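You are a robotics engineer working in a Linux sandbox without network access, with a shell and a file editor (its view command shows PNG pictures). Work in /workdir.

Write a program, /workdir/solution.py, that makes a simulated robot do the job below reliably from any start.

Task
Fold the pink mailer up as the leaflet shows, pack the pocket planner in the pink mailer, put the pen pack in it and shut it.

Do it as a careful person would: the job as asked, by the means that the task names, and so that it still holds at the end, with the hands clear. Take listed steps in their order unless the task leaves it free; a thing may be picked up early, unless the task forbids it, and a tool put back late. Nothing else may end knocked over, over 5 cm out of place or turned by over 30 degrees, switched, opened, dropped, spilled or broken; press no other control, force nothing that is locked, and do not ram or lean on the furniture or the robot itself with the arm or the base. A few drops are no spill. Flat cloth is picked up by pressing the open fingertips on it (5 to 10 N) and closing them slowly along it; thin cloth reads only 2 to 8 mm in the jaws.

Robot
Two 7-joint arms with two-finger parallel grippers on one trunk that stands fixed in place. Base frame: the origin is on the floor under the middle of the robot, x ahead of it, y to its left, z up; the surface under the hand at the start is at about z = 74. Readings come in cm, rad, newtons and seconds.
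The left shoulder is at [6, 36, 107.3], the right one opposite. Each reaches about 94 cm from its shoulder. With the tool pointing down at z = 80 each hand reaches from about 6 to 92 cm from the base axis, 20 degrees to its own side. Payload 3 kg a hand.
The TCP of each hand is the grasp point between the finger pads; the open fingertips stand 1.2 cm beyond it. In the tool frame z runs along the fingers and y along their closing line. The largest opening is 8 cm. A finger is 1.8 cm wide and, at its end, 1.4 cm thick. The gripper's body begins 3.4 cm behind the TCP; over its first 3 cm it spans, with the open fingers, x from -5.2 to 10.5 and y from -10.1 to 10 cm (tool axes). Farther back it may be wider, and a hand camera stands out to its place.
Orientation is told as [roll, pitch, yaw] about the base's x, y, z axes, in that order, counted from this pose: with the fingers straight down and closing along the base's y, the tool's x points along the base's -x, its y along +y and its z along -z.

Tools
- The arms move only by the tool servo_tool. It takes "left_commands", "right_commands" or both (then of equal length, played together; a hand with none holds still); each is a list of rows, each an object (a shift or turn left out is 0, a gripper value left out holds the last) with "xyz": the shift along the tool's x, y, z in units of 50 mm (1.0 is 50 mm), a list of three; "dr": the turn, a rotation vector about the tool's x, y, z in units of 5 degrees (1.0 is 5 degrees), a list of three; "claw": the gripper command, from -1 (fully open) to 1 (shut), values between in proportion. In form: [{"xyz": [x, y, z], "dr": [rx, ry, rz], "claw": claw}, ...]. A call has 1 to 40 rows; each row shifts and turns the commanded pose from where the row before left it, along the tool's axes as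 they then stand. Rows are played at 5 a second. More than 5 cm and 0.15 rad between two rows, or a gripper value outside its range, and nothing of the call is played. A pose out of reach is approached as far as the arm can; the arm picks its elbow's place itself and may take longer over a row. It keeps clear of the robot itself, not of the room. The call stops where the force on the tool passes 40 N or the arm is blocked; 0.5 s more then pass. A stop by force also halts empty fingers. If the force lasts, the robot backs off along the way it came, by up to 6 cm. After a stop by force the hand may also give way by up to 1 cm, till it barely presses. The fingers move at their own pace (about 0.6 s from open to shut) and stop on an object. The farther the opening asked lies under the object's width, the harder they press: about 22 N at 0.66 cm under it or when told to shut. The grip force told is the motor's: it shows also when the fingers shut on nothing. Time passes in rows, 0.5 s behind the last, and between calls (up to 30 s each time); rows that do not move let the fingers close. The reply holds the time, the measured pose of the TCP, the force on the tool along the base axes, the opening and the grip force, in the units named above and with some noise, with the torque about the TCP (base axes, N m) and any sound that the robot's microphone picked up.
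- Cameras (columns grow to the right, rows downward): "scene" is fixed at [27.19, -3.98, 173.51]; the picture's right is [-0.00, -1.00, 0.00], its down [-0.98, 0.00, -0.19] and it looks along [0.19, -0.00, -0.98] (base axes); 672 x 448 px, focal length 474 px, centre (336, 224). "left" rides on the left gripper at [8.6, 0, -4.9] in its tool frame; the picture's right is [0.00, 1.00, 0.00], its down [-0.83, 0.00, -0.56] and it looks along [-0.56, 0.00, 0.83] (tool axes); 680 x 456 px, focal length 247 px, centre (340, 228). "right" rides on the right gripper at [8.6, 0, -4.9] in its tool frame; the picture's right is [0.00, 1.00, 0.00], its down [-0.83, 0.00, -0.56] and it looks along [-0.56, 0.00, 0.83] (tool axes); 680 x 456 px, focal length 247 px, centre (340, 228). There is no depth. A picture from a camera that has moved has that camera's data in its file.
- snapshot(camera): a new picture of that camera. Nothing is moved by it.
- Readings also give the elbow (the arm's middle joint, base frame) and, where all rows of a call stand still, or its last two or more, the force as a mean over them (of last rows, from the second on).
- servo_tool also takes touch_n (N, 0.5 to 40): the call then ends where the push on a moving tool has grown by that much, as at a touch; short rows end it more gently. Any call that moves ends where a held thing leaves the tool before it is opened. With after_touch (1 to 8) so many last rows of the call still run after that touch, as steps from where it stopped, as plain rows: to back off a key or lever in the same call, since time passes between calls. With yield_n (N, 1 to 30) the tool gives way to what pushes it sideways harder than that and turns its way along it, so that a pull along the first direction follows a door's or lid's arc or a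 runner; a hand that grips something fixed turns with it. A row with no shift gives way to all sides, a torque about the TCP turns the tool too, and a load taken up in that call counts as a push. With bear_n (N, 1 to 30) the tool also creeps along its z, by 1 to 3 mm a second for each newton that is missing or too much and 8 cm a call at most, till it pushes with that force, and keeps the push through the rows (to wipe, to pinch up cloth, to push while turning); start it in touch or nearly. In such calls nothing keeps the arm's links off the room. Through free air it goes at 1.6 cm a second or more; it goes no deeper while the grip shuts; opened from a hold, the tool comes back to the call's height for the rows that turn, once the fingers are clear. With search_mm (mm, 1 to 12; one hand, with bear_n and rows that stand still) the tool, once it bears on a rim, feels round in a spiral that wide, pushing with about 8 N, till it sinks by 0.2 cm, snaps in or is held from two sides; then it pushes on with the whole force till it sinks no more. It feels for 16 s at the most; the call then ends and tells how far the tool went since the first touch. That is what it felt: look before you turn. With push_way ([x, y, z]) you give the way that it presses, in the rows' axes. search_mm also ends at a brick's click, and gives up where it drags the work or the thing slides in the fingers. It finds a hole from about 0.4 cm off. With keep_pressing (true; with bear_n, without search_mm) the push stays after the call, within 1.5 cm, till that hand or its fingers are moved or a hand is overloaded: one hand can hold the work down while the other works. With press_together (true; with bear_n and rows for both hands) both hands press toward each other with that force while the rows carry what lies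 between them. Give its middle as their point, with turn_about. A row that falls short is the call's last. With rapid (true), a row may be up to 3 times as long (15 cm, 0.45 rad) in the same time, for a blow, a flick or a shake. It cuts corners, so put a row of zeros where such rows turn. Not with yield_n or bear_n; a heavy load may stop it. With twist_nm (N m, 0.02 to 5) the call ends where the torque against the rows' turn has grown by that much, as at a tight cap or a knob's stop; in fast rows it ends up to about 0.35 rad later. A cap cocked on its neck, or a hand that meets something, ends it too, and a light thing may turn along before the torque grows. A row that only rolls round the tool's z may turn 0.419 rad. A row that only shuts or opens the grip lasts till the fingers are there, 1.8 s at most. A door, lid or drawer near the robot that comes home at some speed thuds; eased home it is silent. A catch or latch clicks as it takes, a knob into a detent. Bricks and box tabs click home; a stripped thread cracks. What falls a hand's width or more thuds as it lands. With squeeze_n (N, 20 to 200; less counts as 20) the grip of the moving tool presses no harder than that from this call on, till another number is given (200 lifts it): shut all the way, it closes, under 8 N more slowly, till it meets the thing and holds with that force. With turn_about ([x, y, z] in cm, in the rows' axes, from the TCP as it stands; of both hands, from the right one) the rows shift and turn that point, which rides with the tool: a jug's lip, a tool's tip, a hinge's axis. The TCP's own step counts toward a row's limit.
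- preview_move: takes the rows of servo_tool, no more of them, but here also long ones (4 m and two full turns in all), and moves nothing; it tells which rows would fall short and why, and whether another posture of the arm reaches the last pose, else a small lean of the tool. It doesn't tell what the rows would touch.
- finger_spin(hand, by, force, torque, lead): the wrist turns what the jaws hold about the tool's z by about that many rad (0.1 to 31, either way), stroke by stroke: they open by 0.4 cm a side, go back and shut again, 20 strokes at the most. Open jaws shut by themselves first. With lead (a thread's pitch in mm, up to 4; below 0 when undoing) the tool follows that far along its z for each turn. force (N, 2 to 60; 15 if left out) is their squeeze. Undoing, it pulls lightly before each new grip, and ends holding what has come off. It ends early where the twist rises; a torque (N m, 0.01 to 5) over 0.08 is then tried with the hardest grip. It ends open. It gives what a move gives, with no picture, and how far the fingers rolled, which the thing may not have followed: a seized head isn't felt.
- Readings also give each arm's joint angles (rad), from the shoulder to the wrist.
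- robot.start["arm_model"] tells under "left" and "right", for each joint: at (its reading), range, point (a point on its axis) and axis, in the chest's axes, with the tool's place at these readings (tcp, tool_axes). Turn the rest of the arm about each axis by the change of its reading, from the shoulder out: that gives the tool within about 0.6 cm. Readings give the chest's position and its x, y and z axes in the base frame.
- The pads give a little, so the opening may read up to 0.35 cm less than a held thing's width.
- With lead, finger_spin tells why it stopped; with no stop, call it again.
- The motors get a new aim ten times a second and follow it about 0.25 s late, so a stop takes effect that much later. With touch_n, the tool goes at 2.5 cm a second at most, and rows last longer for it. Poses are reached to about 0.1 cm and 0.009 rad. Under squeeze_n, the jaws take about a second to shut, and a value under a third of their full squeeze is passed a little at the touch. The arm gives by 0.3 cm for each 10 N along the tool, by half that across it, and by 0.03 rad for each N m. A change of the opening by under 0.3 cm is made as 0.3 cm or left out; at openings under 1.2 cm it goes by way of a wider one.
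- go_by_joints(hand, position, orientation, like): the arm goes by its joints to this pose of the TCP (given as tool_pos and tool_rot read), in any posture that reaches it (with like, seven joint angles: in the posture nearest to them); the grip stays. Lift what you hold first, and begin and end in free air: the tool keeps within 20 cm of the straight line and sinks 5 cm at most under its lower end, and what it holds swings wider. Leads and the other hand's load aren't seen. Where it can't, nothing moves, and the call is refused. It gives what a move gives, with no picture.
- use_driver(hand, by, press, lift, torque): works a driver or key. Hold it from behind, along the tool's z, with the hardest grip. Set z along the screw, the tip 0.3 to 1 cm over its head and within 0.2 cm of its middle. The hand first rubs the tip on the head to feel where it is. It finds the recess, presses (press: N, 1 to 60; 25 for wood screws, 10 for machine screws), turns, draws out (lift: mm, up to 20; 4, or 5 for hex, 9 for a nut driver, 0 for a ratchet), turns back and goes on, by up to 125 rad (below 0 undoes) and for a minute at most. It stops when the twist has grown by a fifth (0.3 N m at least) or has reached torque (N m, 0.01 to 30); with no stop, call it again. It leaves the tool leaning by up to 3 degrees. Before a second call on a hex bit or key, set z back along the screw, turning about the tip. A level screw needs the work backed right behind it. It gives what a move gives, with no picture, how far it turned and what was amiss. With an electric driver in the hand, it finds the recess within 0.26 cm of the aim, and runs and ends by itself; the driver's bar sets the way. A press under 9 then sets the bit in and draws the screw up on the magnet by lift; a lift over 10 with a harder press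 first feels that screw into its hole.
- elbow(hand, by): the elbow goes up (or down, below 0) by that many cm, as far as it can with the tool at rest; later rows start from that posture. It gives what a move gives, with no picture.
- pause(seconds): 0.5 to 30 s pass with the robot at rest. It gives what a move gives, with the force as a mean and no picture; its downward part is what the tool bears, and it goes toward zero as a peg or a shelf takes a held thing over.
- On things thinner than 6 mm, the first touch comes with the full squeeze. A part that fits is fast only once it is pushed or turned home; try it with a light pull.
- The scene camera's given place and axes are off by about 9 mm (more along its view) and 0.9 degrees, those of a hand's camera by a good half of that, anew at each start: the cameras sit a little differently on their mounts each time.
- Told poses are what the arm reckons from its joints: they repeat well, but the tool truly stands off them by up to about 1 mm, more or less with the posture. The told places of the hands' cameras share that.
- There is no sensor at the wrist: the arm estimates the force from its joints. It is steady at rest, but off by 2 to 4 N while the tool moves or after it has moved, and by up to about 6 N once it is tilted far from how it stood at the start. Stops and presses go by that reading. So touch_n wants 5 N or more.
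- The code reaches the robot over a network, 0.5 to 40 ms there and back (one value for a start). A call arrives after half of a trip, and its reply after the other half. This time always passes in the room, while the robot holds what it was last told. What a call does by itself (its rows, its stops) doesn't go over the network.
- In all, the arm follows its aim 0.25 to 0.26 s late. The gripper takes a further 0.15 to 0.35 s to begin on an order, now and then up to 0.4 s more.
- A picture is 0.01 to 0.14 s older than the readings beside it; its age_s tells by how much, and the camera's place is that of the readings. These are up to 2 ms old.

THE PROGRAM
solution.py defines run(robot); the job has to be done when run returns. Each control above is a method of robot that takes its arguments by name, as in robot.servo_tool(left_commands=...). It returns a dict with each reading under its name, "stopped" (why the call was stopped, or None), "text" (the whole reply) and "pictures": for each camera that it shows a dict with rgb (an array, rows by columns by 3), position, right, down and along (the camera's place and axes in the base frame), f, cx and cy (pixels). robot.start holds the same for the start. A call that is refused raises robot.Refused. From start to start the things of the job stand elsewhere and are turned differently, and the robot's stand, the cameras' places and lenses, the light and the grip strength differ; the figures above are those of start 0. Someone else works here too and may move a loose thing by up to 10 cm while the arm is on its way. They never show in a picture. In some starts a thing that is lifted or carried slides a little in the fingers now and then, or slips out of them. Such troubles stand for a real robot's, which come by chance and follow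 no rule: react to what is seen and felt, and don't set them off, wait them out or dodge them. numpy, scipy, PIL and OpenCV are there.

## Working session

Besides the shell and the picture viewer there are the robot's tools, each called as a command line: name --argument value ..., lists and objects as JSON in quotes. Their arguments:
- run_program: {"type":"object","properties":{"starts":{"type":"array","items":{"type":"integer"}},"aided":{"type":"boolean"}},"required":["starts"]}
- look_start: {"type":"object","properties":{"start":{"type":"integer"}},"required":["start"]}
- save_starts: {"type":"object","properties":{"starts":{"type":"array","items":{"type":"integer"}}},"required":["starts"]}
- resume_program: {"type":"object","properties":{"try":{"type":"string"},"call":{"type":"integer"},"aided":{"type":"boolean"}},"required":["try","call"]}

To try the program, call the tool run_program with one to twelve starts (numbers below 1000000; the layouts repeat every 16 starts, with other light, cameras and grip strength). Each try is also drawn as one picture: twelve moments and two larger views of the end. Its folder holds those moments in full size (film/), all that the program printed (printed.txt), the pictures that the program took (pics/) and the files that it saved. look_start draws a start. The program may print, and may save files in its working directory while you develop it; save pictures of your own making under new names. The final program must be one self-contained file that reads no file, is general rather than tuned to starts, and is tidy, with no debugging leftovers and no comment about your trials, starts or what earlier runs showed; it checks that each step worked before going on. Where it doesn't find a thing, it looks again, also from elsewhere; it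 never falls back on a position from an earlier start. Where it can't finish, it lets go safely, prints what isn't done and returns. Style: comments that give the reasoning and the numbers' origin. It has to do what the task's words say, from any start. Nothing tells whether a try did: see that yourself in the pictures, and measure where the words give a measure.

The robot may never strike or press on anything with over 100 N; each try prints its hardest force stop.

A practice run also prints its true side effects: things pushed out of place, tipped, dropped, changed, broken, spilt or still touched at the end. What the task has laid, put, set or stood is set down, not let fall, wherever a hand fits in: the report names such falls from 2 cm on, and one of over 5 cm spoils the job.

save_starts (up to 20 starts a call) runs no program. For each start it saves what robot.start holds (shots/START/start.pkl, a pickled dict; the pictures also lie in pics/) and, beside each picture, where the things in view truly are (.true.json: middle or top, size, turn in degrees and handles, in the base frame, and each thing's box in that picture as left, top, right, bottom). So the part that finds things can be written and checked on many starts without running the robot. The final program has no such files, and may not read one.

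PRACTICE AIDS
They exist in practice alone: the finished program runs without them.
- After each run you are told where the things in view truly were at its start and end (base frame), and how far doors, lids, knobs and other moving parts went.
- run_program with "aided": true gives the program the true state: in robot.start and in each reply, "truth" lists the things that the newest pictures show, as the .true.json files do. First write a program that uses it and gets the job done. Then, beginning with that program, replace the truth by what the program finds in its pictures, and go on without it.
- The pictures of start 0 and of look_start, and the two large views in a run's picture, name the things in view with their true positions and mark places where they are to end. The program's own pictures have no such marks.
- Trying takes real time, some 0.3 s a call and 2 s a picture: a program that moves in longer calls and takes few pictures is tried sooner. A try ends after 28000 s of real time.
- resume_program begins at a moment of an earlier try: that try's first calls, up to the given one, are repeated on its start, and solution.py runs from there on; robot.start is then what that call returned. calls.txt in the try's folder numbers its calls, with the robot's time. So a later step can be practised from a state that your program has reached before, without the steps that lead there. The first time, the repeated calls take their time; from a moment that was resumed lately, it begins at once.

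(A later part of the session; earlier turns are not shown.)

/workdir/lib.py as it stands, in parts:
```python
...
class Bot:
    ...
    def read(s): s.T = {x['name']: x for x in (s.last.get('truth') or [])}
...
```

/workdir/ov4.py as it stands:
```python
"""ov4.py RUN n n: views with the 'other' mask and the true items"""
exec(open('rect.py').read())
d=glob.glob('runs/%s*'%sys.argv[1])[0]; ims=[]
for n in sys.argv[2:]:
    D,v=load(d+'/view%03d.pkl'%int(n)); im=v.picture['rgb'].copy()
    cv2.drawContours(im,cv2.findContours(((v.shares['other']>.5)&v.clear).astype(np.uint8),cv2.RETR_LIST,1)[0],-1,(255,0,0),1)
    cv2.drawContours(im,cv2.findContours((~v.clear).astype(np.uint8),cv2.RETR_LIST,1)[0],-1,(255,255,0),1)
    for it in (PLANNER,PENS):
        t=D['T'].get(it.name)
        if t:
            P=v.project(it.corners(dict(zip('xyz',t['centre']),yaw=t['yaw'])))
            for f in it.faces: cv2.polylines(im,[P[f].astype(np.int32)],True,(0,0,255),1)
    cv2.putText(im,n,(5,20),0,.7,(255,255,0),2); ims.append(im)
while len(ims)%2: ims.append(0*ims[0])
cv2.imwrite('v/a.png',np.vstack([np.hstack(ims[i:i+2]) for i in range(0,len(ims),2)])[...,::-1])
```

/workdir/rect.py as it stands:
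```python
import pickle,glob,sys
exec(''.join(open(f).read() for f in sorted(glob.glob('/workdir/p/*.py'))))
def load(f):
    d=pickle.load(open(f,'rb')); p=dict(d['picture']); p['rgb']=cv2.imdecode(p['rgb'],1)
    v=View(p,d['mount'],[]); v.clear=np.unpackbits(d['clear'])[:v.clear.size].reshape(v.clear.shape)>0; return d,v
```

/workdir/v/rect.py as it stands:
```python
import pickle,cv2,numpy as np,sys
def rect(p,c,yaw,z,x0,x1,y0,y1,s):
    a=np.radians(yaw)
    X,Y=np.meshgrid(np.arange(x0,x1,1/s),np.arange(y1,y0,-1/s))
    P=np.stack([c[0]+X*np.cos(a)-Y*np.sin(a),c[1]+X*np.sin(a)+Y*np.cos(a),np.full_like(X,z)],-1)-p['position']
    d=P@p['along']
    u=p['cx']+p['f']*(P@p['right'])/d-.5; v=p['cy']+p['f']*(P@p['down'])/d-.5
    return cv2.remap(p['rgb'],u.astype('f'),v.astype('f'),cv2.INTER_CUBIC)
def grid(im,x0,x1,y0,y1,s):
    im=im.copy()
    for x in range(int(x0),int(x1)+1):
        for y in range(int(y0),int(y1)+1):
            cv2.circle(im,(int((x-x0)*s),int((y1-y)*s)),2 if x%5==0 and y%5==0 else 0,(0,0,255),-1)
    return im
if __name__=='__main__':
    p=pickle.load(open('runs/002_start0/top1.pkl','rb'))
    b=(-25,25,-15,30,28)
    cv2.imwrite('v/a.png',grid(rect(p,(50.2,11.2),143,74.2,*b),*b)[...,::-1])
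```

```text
truly, parts that move: pink mailer back wall turns from 90 (shut) to 0 (open) degrees: -0 at the start, -0 to -0 on the way, -0 at the end; pink mailer lid turns from 90 (shut) to 0 (open) degrees: -0 at the start, -0 to -0 on the way, -0 at the end; pink mailer left back ear turns from 90 (shut) to 0 (open) degrees: 0 at the start, 0 to 0 on the way, 0 at the end; pink mailer right back ear turns from 90 (shut) to 0 (open) degrees: 0 at the start, 0 to 0 on the way, 0 at the end; pink mailer left lid wing turns from 90 (shut) to 0 (open) degrees: 0 at the start, 0 to 0 on the way, 0 at the end; pink mailer right lid wing turns from 90 (shut) to 0 (open) degrees: 0 at the start, 0 to 0 on the way, 0 at the end; pink mailer tuck flap turns from 90 (shut) to 0 (open) degrees: -0 at the start, -0 to -0 on the way, -0 at the end; pink mailer left outer wall turns from 90 (shut) to 0 (open) degrees: -0 at the start, -0 to -0 on the way, -0 at the end
The mailer is folded, packed and shut.

start 106: the program ran to its end; ended at 80 s after 55 calls; force stops 0; side effects: none; picture: runs/102_start106/film.png
truly, at the start (base frame, cm): pink mailer middle [65.7, 7.9, 74.1], turned -154.0 degrees; pocket planner middle [62.0, -34.5, 75.2], turned -61.0 degrees; pink mailer inside top [65.9, 7.5, 74.3], turned -154.0 degrees; pen pack middle [70.8, -30.0, 75.2], turned -66.0 degrees; pink mailer front wall middle [62.1, 15.4, 74.1], turned to 0.0 degrees (shut 90.0, open 0.0); pink mailer right front ear middle [52.3, 10.6, 74.1], turned to -0.0 degrees (shut 90.0, open 0.0); pink mailer left front ear middle [71.9, 20.0, 74.1], turned to -0.0 degrees (shut 90.0, open 0.0); pink mailer right outer wall middle [55.1, 2.8, 74.1], turned to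 -0.0 degrees (shut 90.0, open 0.0); pink mailer left outer wall middle [76.3, 13.0, 74.1], turned to -0.0 degrees (shut 90.0, open 0.0); pink mailer right wall top middle [52.1, 1.4, 74.1], turned to 0.0 degrees (shut 90.0, open 0.0); pink mailer back wall middle [69.3, 0.4, 74.1], turned to -0.0 degrees (shut 90.0, open 0.0); pink mailer left wall top middle [79.3, 14.4, 74.1], turned to 0.0 degrees (shut 90.0, open 0.0); pink mailer right inner wall middle [49.2, 0.0, 74.1], turned to 0.0 degrees (shut 90.0, open 0.0); order tray middle [66.3, -32.3, 74.5], turned -63.0 degrees; pink mailer right back ear middle [59.5, -4.2, 74.1], turned to 0.0 degrees (shut 90.0, open 0.0); pink mailer left inner wall middle [82.2, 15.8, 74.1], turned to 0.0 degrees (shut 90.0, open 0.0)
truly, at the end (base frame, cm): pink mailer middle [65.7, 7.9, 74.1], turned -154.0 degrees; pocket planner middle [62.0, -34.5, 75.2], turned -61.0 degrees; pink mailer inside top [65.9, 7.5, 74.3], turned -154.0 degrees; pen pack middle [70.8, -30.0, 75.2], turned -66.0 degrees; order tray middle [66.3, -32.3, 74.5], turned -63.0 degrees; pink mailer tuck flap middle [76.3, -14.1, 74.1], turned to -0.0 degrees (shut 90.0, open 0.0); pink mailer right lid wing middle [64.0, -11.3, 74.1], turned to 0.0 degrees (shut 90.0, open 0.0); pink mailer lid middle [72.9, -7.0, 74.1], turned to -0.0 degrees (shut 90.0, open 0.0); pink mailer right back ear middle [59.5, -4.2, 74.1], turned to 0.0 degrees (shut 90.0, open 0.0)
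truly, parts that move: pink mailer front wall turns from 90 (shut) to 0 (open) degrees: 0 at the start, 0 to 0 on the way, 0 at the end; pink mailer right front ear turns from 90 (shut) to 0 (open) degrees: -0 at the start, -0 to -0 on the way, -0 at the end; pink mailer left front ear turns from 90 (shut) to 0 (open) degrees: -0 at the start, -0 to -0 on the way, -0 at the end; pink mailer right outer wall turns from 90 (shut) to 0 (open) degrees: -0 at the start, -0 to -0 on the way, -0 at the end; pink mailer left outer wall turns from 90 (shut) to 0 (open) degrees: -0 at the start, -0 to -0 on the way, -0 at the end; pink mailer right wall top turns from 90 (shut) to 0 (open) degrees: 0 at the start, 0 to 0 on the way, 0 at the end; pink mailer back wall turns from 90 (shut) to 0 (open) degrees: -0 at the start, -0 to -0 on the way, -0 at the end; pink mailer left wall top turns from 90 (shut) to 0 (open) degrees: 0 at the start, 0 to 0 on the way, 0 at the end
Trouble while packing the pocket planner: the pocket planner has moved.
Trouble while packing the pocket planner: the pocket planner has moved.
Trouble while packing the pocket planner: the pocket planner has moved.
Trouble while packing the pocket planner: the pocket planner has moved.
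Not done: packing the pocket planner, packing the pen pack, packing the pocket planner.

start 107: the program ran to its end; ended at 150 s after 134 calls; force stops 0; side effects: none; picture: runs/102_start107/film.png
truly, at the start (base frame, cm): pink mailer middle [50.1, 11.0, 74.1], turned 23.0 degrees; pocket planner middle [41.3, -29.7, 75.2], turned -106.0 degrees; pink mailer inside top [49.9, 11.4, 74.3], turned 23.0 degrees; pen pack middle [50.7, -32.7, 75.2], turned -111.0 degrees; pink mailer right outer wall middle [60.9, 15.6, 74.1], turned to -0.0 degrees (shut 90.0, open 0.0); pink mailer right front ear middle [63.3, 7.7, 74.1], turned to -0.0 degrees (shut 90.0, open 0.0); order tray middle [45.9, -31.1, 74.5], turned -108.0 degrees; pink mailer front wall middle [53.3, 3.4, 74.1], turned to 0.0 degrees (shut 90.0, open 0.0); pink mailer right wall top middle [63.9, 16.9, 74.1], turned to 0.0 degrees (shut 90.0, open 0.0); pink mailer right back ear middle [56.8, 22.8, 74.1], turned to 0.0 degrees (shut 90.0, open 0.0); pink mailer right inner wall middle [66.9, 18.2, 74.1], turned to 0.0 degrees (shut 90.0, open 0.0); pink mailer back wall middle [46.8, 18.7, 74.1], turned to -0.0 degrees (shut 90.0, open 0.0); pink mailer left front ear middle [43.3, -0.8, 74.1], turned to -0.0 degrees (shut 90.0, open 0.0); pink mailer left outer wall middle [39.2, 6.4, 74.1], turned to -0.0 degrees (shut 90.0, open 0.0); pink mailer right lid wing middle [52.6, 30.1, 74.1], turned to 0.0 degrees (shut 90.0, open 0.0); pink mailer lid middle [43.6, 26.2, 74.1], turned to -0.0 degrees (shut 90.0, open 0.0)
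truly, at the end (base frame, cm): pink mailer middle [50.1, 11.0, 74.1], turned 23.0 degrees; pocket planner middle [41.7, -29.6, 75.2], turned -104.0 degrees; pink mailer inside top [49.9, 11.4, 74.3], turned 23.0 degrees; pen pack middle [50.7, -32.7, 75.2], turned -111.0 degrees; order tray middle [45.9, -31.1, 74.5], turned -108.0 degrees; pink mailer tuck flap middle [40.5, 33.4, 74.1], turned to -0.0 degrees (shut 90.0, open 0.0); pink mailer right lid wing middle [52.6, 30.1, 74.1], turned to 0.0 degrees (shut 90.0, open 0.0); pink mailer lid middle [43.6, 26.2, 74.1], turned to -0.0 degrees (shut 90.0, open 0.0); pink mailer left lid wing middle [34.5, 22.4, 74.1], turned to 0.0 degrees (shut 90.0, open 0.0); pink mailer right back ear middle [56.8, 22.8, 74.1], turned to 0.0 degrees (shut 90.0, open 0.0); pink mailer back wall middle [46.8, 18.7, 74.1], turned to -0.0 degrees (shut 90.0, open 0.0); ink pad block middle [56.0, 72.2, 75.2], turned -90.0 degrees; pink mailer left front ear middle [43.3, -0.8, 74.1], turned to -0.0 degrees (shut 90.0, open 0.0)
truly, parts that move: pink mailer right outer wall turns from 90 (shut) to 0 (open) degrees: -0 at the start, -0 to -0 on the way, -0 at the end; pink mailer right front ear turns from 90 (shut) to 0 (open) degrees: -0 at the start, -0 to -0 on the way, -0 at the end; pink mailer front wall turns from 90 (shut) to 0 (open) degrees: 0 at the start, 0 to 0 on the way, 0 at the end; pink mailer right wall top turns from 90 (shut) to 0 (open) degrees: 0 at the start, 0 to 0 on the way, 0 at the end; pink mailer right back ear turns from 90 (shut) to 0 (open) degrees: 0 at the start, 0 to 0 on the way, 0 at the end; pink mailer right inner wall turns from 90 (shut) to 0 (open) degrees: 0 at the start, 0 to 0 on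 the way, 0 at the end; pink mailer back wall turns from 90 (shut) to 0 (open) degrees: -0 at the start, -0 to -0 on the way, -0 at the end; pink mailer left front ear turns from 90 (shut) to 0 (open) degrees: -0 at the start, -0 to -0 on the way, -0 at the end
The mailer is folded, packed and shut.

start 108: the program ran to its end; ended at 134 s after 129 calls; force stops 0; side effects: none; picture: runs/102_start108/film.png
truly, at the start (base frame, cm): pink mailer middle [60.4, 10.0, 74.1], turned -47.0 degrees; pocket planner middle [54.1, -19.7, 75.2], turned -122.0 degrees; pink mailer inside top [60.6, 10.3, 74.3], turned -47.0 degrees; pen pack middle [62.2, -25.2, 75.2], turned -127.0 degrees; pink mailer left outer wall middle [52.4, 18.7, 74.1], turned to -0.0 degrees (shut 90.0, open 0.0); pink mailer left wall top middle [50.2, 21.1, 74.1], turned to 0.0 degrees (shut 90.0, open 0.0); pink mailer left front ear middle [47.0, 12.4, 74.1], turned to -0.0 degrees (shut 90.0, open 0.0); pink mailer left inner wall middle [48.0, 23.5, 74.1], turned to 0.0 degrees (shut 90.0, open 0.0); pink mailer left back ear middle [59.1, 23.5, 74.1], turned to 0.0 degrees (shut 90.0, open 0.0); pink mailer front wall middle [54.2, 4.4, 74.1], turned to 0.0 degrees (shut 90.0, open 0.0); pink mailer back wall middle [66.5, 15.6, 74.1], turned to -0.0 degrees (shut 90.0, open 0.0); order tray middle [58.1, -22.4, 74.5], turned -124.0 degrees; pink mailer left lid wing middle [65.9, 28.5, 74.1], turned to 0.0 degrees (shut 90.0, open 0.0); pink mailer lid middle [72.6, 21.2, 74.1], turned to -0.0 degrees (shut 90.0, open 0.0); pink mailer right front ear middle [61.6, -3.6, 74.1], turned to -0.0 degrees (shut 90.0, open 0.0); pink mailer right outer wall middle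 [68.3, 1.3, 74.1], turned to -0.0 degrees (shut 90.0, open 0.0)
truly, at the end (base frame, cm): pink mailer middle [60.4, 10.0, 74.1], turned -47.0 degrees; pocket planner middle [54.2, -19.7, 75.2], turned -122.0 degrees; pink mailer inside top [60.6, 10.3, 74.3], turned -47.0 degrees; pen pack middle [62.2, -25.2, 75.2], turned -127.0 degrees; order tray middle [58.1, -22.4, 74.5], turned -124.0 degrees; pink mailer left inner wall middle [48.0, 23.5, 74.1], turned to 0.0 degrees (shut 90.0, open 0.0); pink mailer left wall top middle [50.2, 21.1, 74.1], turned to 0.0 degrees (shut 90.0, open 0.0); pink mailer left back ear middle [59.1, 23.5, 74.1], turned to 0.0 degrees (shut 90.0, open 0.0); pink mailer left lid wing middle [65.9, 28.5, 74.1], turned to 0.0 degrees (shut 90.0, open 0.0); pink mailer left outer wall middle [52.4, 18.7, 74.1], turned to -0.0 degrees (shut 90.0, open 0.0); pink mailer right front ear middle [61.6, -3.6, 74.1], turned to -0.0 degrees (shut 90.0, open 0.0)
truly, parts that move: pink mailer left outer wall turns from 90 (shut) to 0 (open) degrees: -0 at the start, -0 to -0 on the way, -0 at the end; pink mailer left wall top turns from 90 (shut) to 0 (open) degrees: 0 at the start, 0 to 0 on the way, 0 at the end; pink mailer left front ear turns from 90 (shut) to 0 (open) degrees: -0 at the start, -0 to -0 on the way, -0 at the end; pink mailer left inner wall turns from 90 (shut) to 0 (open) degrees: 0 at the start, 0 to 0 on the way, 0 at the end; pink mailer left back ear turns from 90 (shut) to 0 (open) degrees: 0 at the start, 0 to 0 on the way, 0 at the end; pink mailer front wall turns from 90 (shut) to 0 (open) degrees: 0 at the start, 0 to 0 on the way, 0 at the end; pink mailer back wall turns from 90 (shut) to 0 (open)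 degrees: -0 at the start, -0 to -0 on the way, -0 at the end; pink mailer left lid wing turns from 90 (shut) to 0 (open) degrees: 0 at the start, 0 to 0 on the way, 0 at the end
The mailer is folded, packed and shut.

start 109: the program ran to its end; ended at 83 s after 55 calls; force stops 0; side effects: none; picture: runs/102_start109/film.png
truly, at the start (base frame, cm): pink mailer middle [60.6, 17.1, 74.1], turned -110.0 degrees; pocket planner middle [56.0, -29.7, 75.2], turned -71.0 degrees; pink mailer inside top [61.0, 17.0, 74.3], turned -110.0 degrees; pen pack middle [65.3, -26.7, 75.2], turned -76.0 degrees; order tray middle [60.5, -28.2, 74.5], turned -73.0 degrees; pink mailer front wall middle [52.8, 19.9, 74.1], turned to 0.0 degrees (shut 90.0, open 0.0); pink mailer left front ear middle [56.5, 30.1, 74.1], turned to -0.0 degrees (shut 90.0, open 0.0); pink mailer right inner wall middle [54.5, -0.2, 74.1], turned to 0.0 degrees (shut 90.0, open 0.0); pink mailer right front ear middle [49.3, 9.6, 74.1], turned to -0.0 degrees (shut 90.0, open 0.0); pink mailer left outer wall middle [64.6, 28.2, 74.1], turned to -0.0 degrees (shut 90.0, open 0.0); pink mailer left wall top middle [65.7, 31.3, 74.1], turned to 0.0 degrees (shut 90.0, open 0.0); pink mailer right outer wall middle [56.7, 6.0, 74.1], turned to -0.0 degrees (shut 90.0, open 0.0); pink mailer right wall top middle [55.6, 2.9, 74.1], turned to 0.0 degrees (shut 90.0, open 0.0); pink mailer back wall middle [68.5, 14.3, 74.1], turned to -0.0 degrees (shut 90.0, open 0.0); pink mailer left inner wall middle [66.8, 34.4, 74.1], turned to 0.0 degrees (shut 90.0, open 0.0); pink mailer left back ear middle [72.0, 24.6, 74.1], turned to 0.0 degrees (shut 90.0, open 0.0)
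truly, at the end (base frame, cm): pink mailer middle [60.6, 17.1, 74.1], turned -110.0 degrees; pocket planner middle [56.0, -29.7, 75.2], turned -71.0 degrees; pink mailer inside top [61.0, 17.0, 74.3], turned -110.0 degrees; pen pack middle [65.3, -26.7, 75.2], turned -76.0 degrees; order tray middle [60.5, -28.2, 74.5], turned -73.0 degrees; pink mailer left front ear middle [56.5, 30.1, 74.1], turned to -0.0 degrees (shut 90.0, open 0.0); pink mailer left inner wall middle [66.8, 34.4, 74.1], turned to 0.0 degrees (shut 90.0, open 0.0); pink mailer left wall top middle [65.7, 31.3, 74.1], turned to 0.0 degrees (shut 90.0, open 0.0); pink mailer left outer wall middle [64.6, 28.2, 74.1], turned to -0.0 degrees (shut 90.0, open 0.0); pink mailer front wall middle [52.8, 19.9, 74.1], turned to 0.0 degrees (shut 90.0, open 0.0); pink mailer right inner wall middle [54.5, -0.2, 74.1], turned to 0.0 degrees (shut 90.0, open 0.0)
truly, parts that move: pink mailer front wall turns from 90 (shut) to 0 (open) degrees: 0 at the start, 0 to 0 on the way, 0 at the end; pink mailer left front ear turns from 90 (shut) to 0 (open) degrees: -0 at the start, -0 to -0 on the way, -0 at the end; pink mailer right inner wall turns from 90 (shut) to 0 (open) degrees: 0 at the start, 0 to 0 on the way, 0 at the end; pink mailer right front ear turns from 90 (shut) to 0 (open) degrees: -0 at the start, -0 to -0 on the way, -0 at the end; pink mailer left outer wall turns from 90 (shut) to 0 (open) degrees: -0 at the start, -0 to -0 on the way, -0 at the end; pink mailer left wall top turns from 90 (shut) to 0 (open) degrees: 0 at the start, 0 to 0 on the way, 0 at the end; pink mailer right outer wall turns from 90 (shut) to 0 (open) degrees: -0 at the start, -0 to -0 on the way, -0 at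 the end; pink mailer right wall top turns from 90 (shut) to 0 (open) degrees: 0 at the start, 0 to 0 on the way, 0 at the end
Trouble while packing the pocket planner: the pocket planner has moved.
Trouble while packing the pocket planner: the pocket planner has moved.
Trouble while packing the pocket planner: the pocket planner has moved.
Trouble while packing the pocket planner: the pocket planner has moved.
Not done: packing the pocket planner, packing the pen pack, packing the pocket planner.

start 110: the program ran to its end; ended at 150 s after 134 calls; force stops 0; side effects: none; picture: runs/102_start110/film.png
truly, at the start (base frame, cm): pink mailer middle [43.6, 11.6, 74.1], turned 36.0 degrees; pocket planner middle [43.8, -27.5, 75.2], turned -74.0 degrees; pink mailer inside top [43.3, 11.9, 74.3], turned 36.0 degrees; pen pack middle [53.3, -25.2, 75.2], turned -79.0 degrees; order tray middle [48.4, -26.4, 74.5], turned -76.0 degrees; pink mailer right inner wall middle [58.4, 22.4, 74.1], turned to 0.0 degrees (shut 90.0, open 0.0); pink mailer right wall top middle [55.8, 20.5, 74.1], turned to 0.0 degrees (shut 90.0, open 0.0); pink mailer right front ear middle [57.2, 11.4, 74.1], turned to -0.0 degrees (shut 90.0, open 0.0); pink mailer right outer wall middle [53.1, 18.6, 74.1], turned to -0.0 degrees (shut 90.0, open 0.0); pink mailer right back ear middle [47.5, 24.7, 74.1], turned to 0.0 degrees (shut 90.0, open 0.0); pink mailer front wall middle [48.5, 4.9, 74.1], turned to 0.0 degrees (shut 90.0, open 0.0); mailer leaflet middle [92.6, 3.2, 87.3], turned -91.0 degrees; pink mailer back wall middle [38.6, 18.4, 74.1], turned to -0.0 degrees (shut 90.0, open 0.0); pink mailer right lid wing middle [41.7, 30.8, 74.1],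 turned to 0.0 degrees (shut 90.0, open 0.0); pink mailer left front ear middle [39.7, -1.4, 74.1], turned to -0.0 degrees (shut 90.0, open 0.0); pink mailer lid middle [33.8, 25.0, 74.1], turned to -0.0 degrees (shut 90.0, open 0.0)
truly, at the end (base frame, cm): pink mailer middle [43.6, 11.6, 74.1], turned 36.0 degrees; pocket planner middle [43.7, -27.5, 75.2], turned -75.0 degrees; pink mailer inside top [43.3, 11.9, 74.3], turned 36.0 degrees; pen pack middle [53.2, -25.0, 75.2], turned -79.0 degrees; order tray middle [48.4, -26.4, 74.5], turned -76.0 degrees; pink mailer right lid wing middle [41.7, 30.8, 74.1], turned to 0.0 degrees (shut 90.0, open 0.0); pink mailer right back ear middle [47.5, 24.7, 74.1], turned to 0.0 degrees (shut 90.0, open 0.0); pink mailer tuck flap middle [29.2, 31.3, 74.1], turned to -0.0 degrees (shut 90.0, open 0.0); pink mailer lid middle [33.8, 25.0, 74.1], turned to -0.0 degrees (shut 90.0, open 0.0); pink mailer right inner wall middle [58.4, 22.4, 74.1], turned to 0.0 degrees (shut 90.0, open 0.0); pink mailer right wall top middle [55.8, 20.5, 74.1], turned to 0.0 degrees (shut 90.0, open 0.0); pink mailer back wall middle [38.6, 18.4, 74.1], turned to -0.0 degrees (shut 90.0, open 0.0); pink mailer right outer wall middle [53.1, 18.6, 74.1], turned to -0.0 degrees (shut 90.0, open 0.0); pink mailer left front ear middle [39.7, -1.4, 74.1], turned to -0.0 degrees (shut 90.0, open 0.0)
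truly, parts that move: pink mailer right inner wall turns from 90 (shut) to 0 (open) degrees: 0 at the start, 0 to 0 on the way, 0 at the end; pink mailer right wall top turns from 90 (shut) to 0 (open) degrees: 0 at the start, 0 to 0 on the way, 0 at the end; pink mailer right front ear turns from 90 (shut) to 0 (open) degrees: -0 at the start, -0 to -0 on the way, -0 at the end; pink mailer right outer wall turns from 90 (shut) to 0 (open) degrees: -0 at the start, -0 to -0 on the way, -0 at the end; pink mailer right back ear turns from 90 (shut) to 0 (open) degrees: 0 at the start, 0 to 0 on the way, 0 at the end; pink mailer front wall turns from 90 (shut) to 0 (open) degrees: 0 at the start, 0 to 0 on the way, 0 at the end; pink mailer back wall turns from 90 (shut) to 0 (open) degrees: -0 at the start, -0 to -0 on the way, -0 at the end; pink mailer right lid wing turns from 90 (shut) to 0 (open) degrees: 0 at the start, 0 to 0 on the way, 0 at the end
The mailer is folded, packed and shut.

start 111: the program ran to its end; ended at 89 s after 63 calls; force stops 0; side effects: none; picture: runs/102_start111/film.png
truly, at the start (base frame, cm): pink mailer middle [57.6, -7.0, 74.1], turned 64.0 degrees; pocket planner middle [59.1, -39.6, 75.2], turned -66.0 degrees; pink mailer inside top [57.3, -6.8, 74.3], turned 64.0 degrees; pen pack middle [68.1, -35.9, 75.2], turned -71.0 degrees; pink mailer left inner wall middle [49.7, -23.4, 74.1], turned to 0.0 degrees (shut 90.0, open 0.0); pink mailer left wall top middle [51.1, -20.5, 74.1], turned to 0.0 degrees (shut 90.0, open 0.0); pink mailer back wall middle [50.1, -3.3, 74.1], turned to -0.0 degrees (shut 90.0, open 0.0); order tray middle [63.5, -37.8, 74.5], turned -68.0 degrees; pink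 mailer lid middle [42.7, 0.2, 74.1], turned to -0.0 degrees (shut 90.0, open 0.0); pink mailer right back ear middle [55.0, 6.4, 74.1], turned to 0.0 degrees (shut 90.0, open 0.0); pink mailer right lid wing middle [47.0, 9.1, 74.1], turned to 0.0 degrees (shut 90.0, open 0.0); pink mailer left outer wall middle [52.5, -17.6, 74.1], turned to -0.0 degrees (shut 90.0, open 0.0); pink mailer left lid wing middle [38.4, -8.6, 74.1], turned to 0.0 degrees (shut 90.0, open 0.0); pink mailer left back ear middle [45.5, -13.2, 74.1], turned to 0.0 degrees (shut 90.0, open 0.0); pink mailer tuck flap middle [35.7, 3.6, 74.1], turned to -0.0 degrees (shut 90.0, open 0.0); pink mailer right outer wall middle [62.8, 3.7, 74.1], turned to -0.0 degrees (shut 90.0, open 0.0)
truly, at the end (base frame, cm): pink mailer middle [57.6, -7.0, 74.1], turned 64.0 degrees; pocket planner middle [59.1, -39.6, 75.2], turned -66.0 degrees; pink mailer inside top [57.3, -6.8, 74.3], turned 64.0 degrees; pen pack middle [68.1, -35.9, 75.2], turned -71.0 degrees; order tray middle [63.5, -37.8, 74.5], turned -68.0 degrees; pink mailer left inner wall middle [49.7, -23.4, 74.1], turned to 0.0 degrees (shut 90.0, open 0.0); pink mailer left front ear middle [60.3, -20.3, 74.1], turned to -0.0 degrees (shut 90.0, open 0.0); pink mailer left wall top middle [51.1, -20.5, 74.1], turned to 0.0 degrees (shut 90.0, open 0.0); pink mailer left outer wall middle [52.5, -17.6, 74.1], turned to -0.0 degrees (shut 90.0, open 0.0); pink mailer front wall middle [65.1, -10.6, 74.1], turned to 0.0 degrees (shut 90.0, open 0.0); pink mailer left back ear middle [45.5, -13.2, 74.1], turned to 0.0 degrees (shut 90.0, open 0.0)
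truly, parts that move: pink mailer left inner wall turns from 90 (shut) to 0 (open) degrees: 0 at the start, 0 to 0 on the way, 0 at the end; pink mailer left wall top turns from 90 (shut) to 0 (open) degrees: 0 at the start, 0 to 0 on the way, 0 at the end; pink mailer back wall turns from 90 (shut) to 0 (open) degrees: -0 at the start, -0 to -0 on the way, -0 at the end; pink mailer lid turns from 90 (shut) to 0 (open) degrees: -0 at the start, -0 to -0 on the way, -0 at the end; pink mailer right back ear turns from 90 (shut) to 0 (open) degrees: 0 at the start, 0 to 0 on the way, 0 at the end; pink mailer right lid wing turns from 90 (shut) to 0 (open) degrees: 0 at the start, 0 to 0 on the way, 0 at the end; pink mailer left outer wall turns from 90 (shut) to 0 (open) degrees: -0 at the start, -0 to -0 on the way, -0 at the end; pink mailer left lid wing turns from 90 (shut) to 0 (open) degrees: 0 at the start, 0 to 0 on the way, 0 at the end
Trouble while packing the pocket planner: the pocket planner has moved.
Trouble while packing the pocket planner: the pocket planner has moved.
Trouble while packing the pocket planner: the pocket planner has moved.
Trouble while packing the pocket planner: the pocket planner has moved.
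Not done: packing the pocket planner, packing the pen pack, packing the pocket planner.

start 112: the program ran to its end; ended at 164 s after 144 calls; force stops 0; side effects: none; picture: runs/102_start112/film.png
truly, at the start (base frame, cm): pink mailer middle [50.2, 11.2, 74.1], turned 143.0 degrees; pocket planner middle [39.5, -23.7, 75.2], turned -91.0 degrees; pink mailer inside top [49.9, 10.8, 74.3], turned 143.0 degrees; pen pack middle [49.3, -24.3, 75.2], turned -96.0 degrees; order tray middle [44.3, -24.0, 74.5], turned -93.0 degrees; pink mailer front wall middle [55.2, 17.8, 74.1], turned to 0.0 degrees (shut 90.0, open 0.0); pink mailer right front ear middle [46.5, 24.3, 74.1], turned to -0.0 degrees (shut 90.0, open 0.0); pink mailer left lid wing middle [47.9, -8.0, 74.1], turned to 0.0 degrees (shut 90.0, open 0.0); pink mailer left front ear middle [63.8, 11.1, 74.1], turned to -0.0 degrees (shut 90.0, open 0.0); pink mailer tuck flap middle [35.4, -8.2, 74.1], turned to -0.0 degrees (shut 90.0, open 0.0); pink mailer right outer wall middle [40.8, 18.3, 74.1], turned to -0.0 degrees (shut 90.0, open 0.0); pink mailer left outer wall middle [59.5, 4.0, 74.1], turned to -0.0 degrees (shut 90.0, open 0.0); mailer leaflet middle [83.9, 8.0, 87.3], turned -87.0 degrees; pink mailer right wall top middle [38.2, 20.3, 74.1], turned to 0.0 degrees (shut 90.0, open 0.0); pink mailer left back ear middle [53.8, -2.0, 74.1], turned to 0.0 degrees (shut 90.0, open 0.0); pink mailer lid middle [40.1, -2.0, 74.1], turned to -0.0 degrees (shut 90.0, open 0.0)
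truly, at the end (base frame, cm): pink mailer middle [50.2, 11.2, 74.1], turned 143.0 degrees; pocket planner middle [39.8, -23.9, 75.2], turned -89.0 degrees; pink mailer inside top [49.9, 10.8, 74.3], turned 143.0 degrees; pen pack middle [49.5, -24.4, 75.2], turned -95.0 degrees; order tray middle [44.3, -24.0, 74.5], turned -93.0 degrees; pink mailer right front ear middle [46.5, 24.3, 74.1], turned to -0.0 degrees (shut 90.0, open 0.0); pink mailer left lid wing middle [47.9, -8.0, 74.1], turned to 0.0 degrees (shut 90.0, open 0.0); pink mailer tuck flap middle [35.4, -8.2, 74.1], turned to -0.0 degrees (shut 90.0, open 0.0); pink mailer right inner wall middle [35.6, 22.3, 74.1], turned to 0.0 degrees (shut 90.0, open 0.0); pink mailer right wall top middle [38.2, 20.3, 74.1], turned to 0.0 degrees (shut 90.0, open 0.0); pink mailer right outer wall middle [40.8, 18.3, 74.1], turned to -0.0 degrees (shut 90.0, open 0.0); pink mailer lid middle [40.1, -2.0, 74.1], turned to -0.0 degrees (shut 90.0, open 0.0); pink mailer left back ear middle [53.8, -2.0, 74.1], turned to 0.0 degrees (shut 90.0, open 0.0); pink mailer front wall middle [55.2, 17.8, 74.1], turned to 0.0 degrees (shut 90.0, open 0.0)
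truly, parts that move: pink mailer front wall turns from 90 (shut) to 0 (open) degrees: 0 at the start, 0 to 0 on the way, 0 at the end; pink mailer right front ear turns from 90 (shut) to 0 (open) degrees: -0 at the start, -0 to -0 on the way, -0 at the end; pink mailer left lid wing turns from 90 (shut) to 0 (open) degrees: 0 at the start, 0 to 0 on the way, 0 at the end; pink mailer left front ear turns from 90 (shut) to 0 (open) degrees: -0 at the start, -0 to -0 on the way, -0 at the end; pink mailer tuck flap turns from 90 (shut) to 0 (open) degrees: -0 at the start, -0 to -0 on the way, -0 at the end; pink mailer right outer wall turns from 90 (shut) to 0 (open) degrees: -0 at the start, -0 to -0 on the way, -0 at the end; pink mailer left outer wall turns from 90 (shut) to 0 (open) degrees: -0 at the start, -0 to -0 on the way, -0 at the end; pink mailer right wall top turns from 90 (shut) to 0 (open) degrees: 0 at the start, 0 to 0 on the way, 0 at the end
Trouble while packing the pocket planner: stopped in row 1 (right hand): the held thing left the tool; the com
The mailer is folded, packed and shut.

start 113: the program ran to its end; ended at 110 s after 95 calls; force stops 0; side effects: none; picture: runs/102_start113/film.png
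truly, at the start (base frame, cm): pink mailer middle [54.0, 7.7, 74.1], turned 6.0 degrees; pocket planner middle [54.4, -24.8, 75.2], turned -108.0 degrees; pink mailer inside top [54.0, 8.1, 74.3], turned 6.0 degrees; pen pack middle [63.6, -28.1, 75.2], turned -113.0 degrees; pink mailer right back ear middle [63.9, 17.1, 74.1], turned to 0.0 degrees (shut 90.0, open 0.0); pink mailer right outer wall middle [65.8, 9.1, 74.1], turned to -0.0 degrees (shut 90.0, open 0.0); pink mailer back wall middle [53.1, 16.1, 74.1], turned to -0.0 degrees (shut 90.0, open 0.0); pink mailer right wall top middle [69.0, 9.4, 74.1], turned to 0.0 degrees (shut 90.0, open 0.0); pink mailer right inner wall middle [72.2, 9.8, 74.1], turned to 0.0 degrees (shut 90.0, open 0.0); pink mailer right lid wing middle [62.0, 25.3, 74.1], turned to 0.0 degrees (shut 90.0, open 0.0); pink mailer right front ear middle [65.7, 0.8, 74.1], turned to -0.0 degrees (shut 90.0, open 0.0); pink mailer lid middle [52.2, 24.2, 74.1], turned to -0.0 degrees (shut 90.0, open 0.0); pink mailer front wall middle [54.9, -0.5, 74.1], turned to 0.0 degrees (shut 90.0, open 0.0); pink mailer left back ear middle [42.3, 14.7, 74.1], turned to 0.0 degrees (shut 90.0, open 0.0); pink mailer left outer wall middle [42.3, 6.4, 74.1], turned to -0.0 degrees (shut 90.0, open 0.0); pink mailer left lid wing middle [42.4, 23.2, 74.1], turned to 0.0 degrees (shut 90.0, open 0.0)
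truly, at the end (base frame, cm): pink mailer middle [54.0, 7.7, 74.1], turned 6.0 degrees; pocket planner middle [54.4, -24.8, 75.2], turned -108.0 degrees; pink mailer inside top [54.0, 8.1, 74.3], turned 6.0 degrees; pen pack middle [63.6, -28.1, 75.2], turned -113.0 degrees; order tray middle [58.9, -26.4, 74.5], turned -110.0 degrees; pink mailer tuck flap middle [51.3, 32.0, 74.1], turned to -0.0 degrees (shut 90.0, open 0.0); pink mailer lid middle [52.2, 24.2, 74.1], turned to -0.0 degrees (shut 90.0, open 0.0); pink mailer left lid wing middle [42.4, 23.2, 74.1], turned to 0.0 degrees (shut 90.0, open 0.0); pink mailer front wall middle [54.9, -0.5, 74.1], turned to 0.0 degrees (shut 90.0, open 0.0); pink mailer right front ear middle [65.7, 0.8, 74.1], turned to -0.0 degrees (shut 90.0, open 0.0); pink mailer right lid wing middle [62.0, 25.3, 74.1], turned to 0.0 degrees (shut 90.0, open 0.0); pink mailer left front ear middle [44.1, -1.6, 74.1], turned to -0.0 degrees (shut 90.0, open 0.0); pink mailer back wall middle [53.1, 16.1, 74.1], turned to -0.0 degrees (shut 90.0, open 0.0); pink mailer left back ear middle [42.3, 14.7, 74.1], turned to 0.0 degrees (shut 90.0, open 0.0)
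truly, parts that move: pink mailer right back ear turns from 90 (shut) to 0 (open) degrees: 0 at the start, 0 to 0 on the way, 0 at the end; pink mailer right outer wall turns from 90 (shut) to 0 (open) degrees: -0 at the start, -0 to -0 on the way, -0 at the end; pink mailer back wall turns from 90 (shut) to 0 (open) degrees: -0 at the start, -0 to -0 on the way, -0 at the end; pink mailer right wall top turns from 90 (shut) to 0 (open) degrees: 0 at the start, 0 to 0 on the way, 0 at the end; pink mailer right inner wall turns from 90 (shut) to 0 (open) degrees: 0 at the start, 0 to 0 on the way, 0 at the end; pink mailer right lid wing turns from 90 (shut) to 0 (open) degrees: 0 at the start, 0 to 0 on the way, 0 at the end; pink mailer right front ear turns from 90 (shut) to 0 (open) degrees: -0 at the start, -0 to -0 on the way, -0 at the end; pink mailer lid turns from 90 (shut) to 0 (open) degrees: -0 at the start, -0 to -0 on the way, -0 at the end
Trouble while packing the pen pack: the pen pack has moved.
Trouble while packing the pen pack: the pen pack has moved.
Trouble while packing the pen pack: the pen pack has moved.
Trouble while packing the pen pack: the pen pack has moved.
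Not done: packing the pen pack, packing the pocket planner.

start 114: the program ran to its end; ended at 146 s after 131 calls; force stops 0; side effects: none; picture: runs/102_start114/film.png
truly, at the start (base frame, cm): pink mailer middle [44.0, 10.1, 74.1], turned -131.0 degrees; pocket planner middle [46.1, -23.1, 75.2], turned -120.0 degrees; pink mailer inside top [44.3, 9.8, 74.3], turned -131.0 degrees; pen pack middle [54.4, -28.3, 75.2], turned -125.0 degrees; pink mailer left back ear middle [57.3, 12.8, 74.1], turned to 0.0 degrees (shut 90.0, open 0.0); pink mailer left wall top middle [54.0, 21.4, 74.1], turned to 0.0 degrees (shut 90.0, open 0.0); pink mailer left inner wall middle [56.1, 23.8, 74.1], turned to 0.0 degrees (shut 90.0, open 0.0); pink mailer left outer wall middle [51.8, 18.9, 74.1], turned to -0.0 degrees (shut 90.0, open 0.0); pink mailer left lid wing middle [62.9, 6.5, 74.1], turned to 0.0 degrees (shut 90.0, open 0.0); order tray middle [50.2, -25.6, 74.5], turned -122.0 degrees; pink mailer back wall middle [50.3, 4.5, 74.1], turned to -0.0 degrees (shut 90.0, open 0.0); pink mailer left front ear middle [45.0, 23.6, 74.1], turned to -0.0 degrees (shut 90.0, open 0.0); pink mailer lid middle [56.4, -0.9, 74.1], turned to -0.0 degrees (shut 90.0, open 0.0); pink mailer tuck flap middle [62.2, -6.1, 74.1], turned to -0.0 degrees (shut 90.0, open 0.0); pink mailer front wall middle [37.7, 15.6, 74.1], turned to 0.0 degrees (shut 90.0, open 0.0); pink mailer right lid wing middle [49.9, -8.3, 74.1], turned to 0.0 degrees (shut 90.0, open 0.0)
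truly, at the end (base frame, cm): pink mailer middle [44.0, 10.1, 74.1], turned -131.0 degrees; pocket planner middle [46.4, -23.2, 75.2], turned -119.0 degrees; pink mailer inside top [44.3, 9.8, 74.3], turned -131.0 degrees; pen pack middle [54.5, -28.4, 75.2], turned -125.0 degrees; order tray middle [50.2, -25.6, 74.5], turned -122.0 degrees; pink mailer right lid wing middle [49.9, -8.3, 74.1], turned to 0.0 degrees (shut 90.0, open 0.0); pink mailer left front ear middle [45.0, 23.6, 74.1], turned to -0.0 degrees (shut 90.0, open 0.0); pink mailer left inner wall middle [56.1, 23.8, 74.1], turned to 0.0 degrees (shut 90.0, open 0.0); pink mailer left wall top middle [54.0, 21.4, 74.1], turned to 0.0 degrees (shut 90.0, open 0.0); pink mailer right back ear middle [42.9, -3.5, 74.1], turned to 0.0 degrees (shut 90.0, open 0.0); pink mailer left outer wall middle [51.8, 18.9, 74.1], turned to -0.0 degrees (shut 90.0, open 0.0); pink mailer right inner wall middle [31.9, -3.7, 74.1], turned to 0.0 degrees (shut 90.0, open 0.0); pink mailer tuck flap middle [62.2, -6.1, 74.1], turned to -0.0 degrees (shut 90.0, open 0.0); pink mailer right wall top middle [34.0, -1.2, 74.1], turned to 0.0 degrees (shut 90.0, open 0.0); pink mailer lid middle [56.4, -0.9, 74.1], turned to -0.0 degrees (shut 90.0, open 0.0); pink mailer front wall middle [37.7, 15.6, 74.1], turned to 0.0 degrees (shut 90.0, open 0.0)
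truly, parts that move: pink mailer left back ear turns from 90 (shut) to 0 (open) degrees: 0 at the start, 0 to 0 on the way, 0 at the end; pink mailer left wall top turns from 90 (shut) to 0 (open) degrees: 0 at the start, 0 to 0 on the way, 0 at the end; pink mailer left inner wall turns from 90 (shut) to 0 (open) degrees: 0 at the start, 0 to 0 on the way, 0 at the end; pink mailer left outer wall turns from 90 (shut) to 0 (open) degrees: -0 at the start, -0 to -0 on the way, -0 at the end; pink mailer left lid wing turns from 90 (shut) to 0 (open) degrees: 0 at the start, 0 to 0 on the way, 0 at the end; pink mailer back wall turns from 90 (shut) to 0 (open) degrees: -0 at the start, -0 to -0 on the way, -0 at the end; pink mailer left front ear turns from 90 (shut) to 0 (open) degrees: -0 at the start, -0 to -0 on the way, -0 at the end; pink mailer lid turns from 90 (shut) to 0 (open) degrees: -0 at the start, -0 to -0 on the way, -0 at the end
The mailer is folded, packed and shut.
```

```bash
cd /workdir; for d in runs/102_*; do echo $d; grep -E "^  item|MOVED|STOP|NOTE" $d/trace.txt | sed 's/pocket planner/P/; s/pen pack/p/; s/  item//' | tr -s ' ' | tr '\n' ';' | cut -c1-520; echo; done; python ov4.py 102_start0 34 36; ls runs/102_start0/view* runs/102_start113/view* | sed 's/.*view//; s/.pkl//' | tr '\n' ' '
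```

```text
runs/102_start0
 29 P [-0. 0.2 -0. ] -1; 32 P None; 37 P [-0. 0.2 -0. ] -1; 40 P None; 45 P [-0. 0.2 -0. ] -1; 48 P None; 53 P [-0. 0.2 -0. ] -0; 56 P None;

runs/102_start104
 29 P [-0. 0. -0.] -1; 31 P [-0.1 -0.1 -0. ] -0; 33 P None; 38 P [-0.1 0. -0. ] -1; 40 P [-0.1 -0.1 -0. ] 0; 42 P [-0.2 -0.4 -0. ] -0; 71 p [ 0.1 -0. -0. ] -0; 74 p [-0. 0.2 -0. ] -1; 76 p None; 81 p [ 0.1 -0. -0. ] -1; 84 p [-0. 0.2 -0. ] -1; 86 p None; 91 p [ 0.1 -0. -0. ] -1; 94 p [-0. 0.2 -0. ] -1; 96 p [ 0. 0.2 -0. ] -1; 125 P [ 0. 0. -0.] -0; 127 P [-0. -0.1 -0. ] -0; 129 P [-0.1 -0.3 -0. ] 0;

runs/102_start105
 28 P [-0.1 0.1 -0. ] 1; 30 P [-0.3 -0.2 -0. ] 1; 32 P [-0.4 -0.6 -0. ] 0; 61 p [-0. 0.4 -0. ] 0; 64 p [-0.1 0.1 -0. ] 0; 66 p [-0.1 0.1 -0. ] 0; 95 P [-0. 0.1 -0. ] -0; 97 P [-0.1 -0.1 -0. ] -0; 99 P [-0.3 -0.6 -0. ] -0;

runs/102_start106
 29 P [ 0.1 -0.1 -0. ] -0; 31 P None; 36 P [ 0.1 -0.1 -0. ] -0; 38 P None; 43 P [ 0.1 -0.1 -0. ] -0; 45 P None; 50 P [ 0.1 -0.1 -0. ] 1; 52 P None;

runs/102_start107
 30 P None; 32 P [ 0.4 0.2 -0. ] 0; 34 P [ 0.1 -0.2 -0. ] 0; 36 P [ 0. -0.5 -0. ] 0; 65 p [ 0.3 0.2 -0. ] 0; 68 p [ 0.1 0.3 -0. ] 0; 70 p [ 0.1 0.3 -0. ] -0; 99 P None; 101 P [ 0.3 0.1 -0. ] 0; 103 P [-0. -0.4 -0. ] -0; 105 P [ 0.1 -0.4 -0. ] 0;

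runs/102_start108
 29 P [ 0.3 0.1 -0. ] 0; 31 P [ 0.1 0.1 -0. ] -0; 33 P [-0.1 -0.3 -0. ] -0; 62 p [ 0.3 0.2 -0. ] 0; 65 p [ 0.1 0.2 -0. ] -0; 67 p [ 0.1 0.1 -0. ] -0; 96 P [ 0.2 0.1 -0. ] 0; 98 P [ 0.1 0.1 -0. ] 0; 100 P [-0.2 -0.4 -0. ] 0;

runs/102_start109
 29 P [-0.1 0.1 -0. ] 1; 31 P None; 36 P [-0.1 0.2 -0. ] 0; 38 P None; 43 P [-0.1 0.1 -0. ] 0; 45 P None; 50 P [-0.1 0.1 -0. ] 0; 52 P None;

runs/102_start110
 34 P [ 0. -0.1 -0. ] -0; 36 P [-0.1 -0.2 -0. ] -0; 38 P [-0.1 -0. -0. ] -0; 67 p [ 0.1 -0.1 -0. ] 0; 70 p [-0.1 -0. -0. ] -0; 72 p [-0.1 0. -0. ] -0; 101 P [ 0.1 -0.1 -0. ] 1; 103 P [-0. -0.1 -0. ] 1; 105 P [-0.1 -0.1 -0. ] 1;

runs/102_start111
 29 P [ 0.2 -0. -0. ] 0; 31 P [-0.1 -0.2 -0. ] 0; 33 P None; 38 P [ 0.2 -0.1 -0. ] 0; 40 P [-0.1 -0.3 -0. ] 0; 42 P None; 47 P [ 0.2 -0. -0. ] 0; 49 P [-0.1 -0.1 -0. ] 0; 51 P None; 56 P [ 0.2 0. -0. ] 0; 58 P [-0.1 -0.1 -0. ] 0; 60 P None;

runs/102_start112
 29 P [ 0.4 -0.1 -0. ] -0; 31 P [ 0.1 -0.5 -0. ] -0; 33 P [-0.1 -0.6 -0. ] 1; NOTE 38 STOP stopped in row 1 (right hand): the held thing left the tool; the commanded pose is now the; 44 P [ 0.3 0. -0. ] 1; 46 P [ 0.2 -0.1 -0. ] 0; 48 P [ 0.1 -0.3 -0. ] 2; 77 p [ 0.3 -0. -0. ] -0; 80 p [ 0.2 0.1 -0. ] -0; 82 p [ 0.2 0.1 -0. ] -0; 111 P [ 0.3 0. -0. ] -0; 113 P [ 0.1 -0.3 -0. ] -0; 115 P [ 0. -0.3 -0. ] 0;

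runs/102_start113
 28 P [-0.1 0.2 -0. ] 0; 30 P [-0.3 -0.6 -0. ] 0; 32 P [-0.1 0.1 -0. ] 0; 34 P [-0.6 -1.1 -0. ] 1; 36 P [-0.4 -1. -0. ] 0; 65 p [-0.2 0.5 -0. ] -0; 68 p None; 73 p [-0.2 0.5 -0. ] -0; 76 p None; 81 p [-0.2 0.5 -0. ] -0; 84 p None; 89 p [-0.2 0.5 -0. ] 0; 92 p None;

runs/102_start114
 29 P [ 0.2 -0.1 -0. ] -0; 32 P [-0.1 -0.4 -0. ] -0; 34 P [-0.2 -0.7 -0. ] 0; 63 p [ 0.2 -0.1 -0. ] -1; 66 p [ 0.2 0.1 -0. ] -1; 68 p [ 0.2 0.1 -0. ] -0; 97 P [ 0.1 -0.1 -0. ] -1; 100 P [-0.2 -0.5 -0. ] -0; 102 P [-0.3 -0.8 -0. ] -1;

003 005 007 009 011 013 018 020 022 024 026 029 032 037 040 045 048 053 056 003 005 007 009 011 013 017 019 021 023 025 028 030 032 034 036 040 042 044 046 048 050 052 054 056 058 065 068 073 076 081 084 089 092 Traceback (most recent call last):
  File "/workdir/ov4.py", line 5, in <module>
    D,v=load(d+'/view%03d.pkl'%int(n)); im=v.picture['rgb'].copy()
        ~~~~^^^^^^^^^^^^^^^^^^^^^^^^^^
  File "<string>", line 4, in load
FileNotFoundError: [Errno 2] No such file or directory: 'runs/102_start0/view034.pkl'
```

```bash
cd /workdir; cat > ov5.py <<'EOF'
"""ov5.py RUN:n ... views with the 'other' mask"""
exec(open('rect.py').read())
ims=[]
for a in sys.argv[1:]:
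    r,n=a.split(':'); d=glob.glob('runs/%s'%r)[0]
    D,v=load(d+'/view%03d.pkl'%int(n)); im=v.picture['rgb'].copy()
    cv2.drawContours(im,cv2.findContours(((v.shares['other']>.5)&v.clear).astype(np.uint8),cv2.RETR_LIST,1)[0],-1,(255,0,0),1)
    cv2.drawContours(im,cv2.findContours((~v.clear).astype(np.uint8),cv2.RETR_LIST,1)[0],-1,(255,255,0),1)
    cv2.putText(im,a,(5,20),0,.7,(255,255,0),2); ims.append(im)
while len(ims)%2: ims.append(0*ims[0])
cv2.imwrite('v/a.png',np.vstack([np.hstack(ims[i:i+2]) for i in range(0,len(ims),2)])[...,::-1])
EOF
python ov5.py 102_start0:32 102_start104:76 102_start106:31 102_start113:68 102_start113:36 102_start107:30
```

```text
(no output)
```

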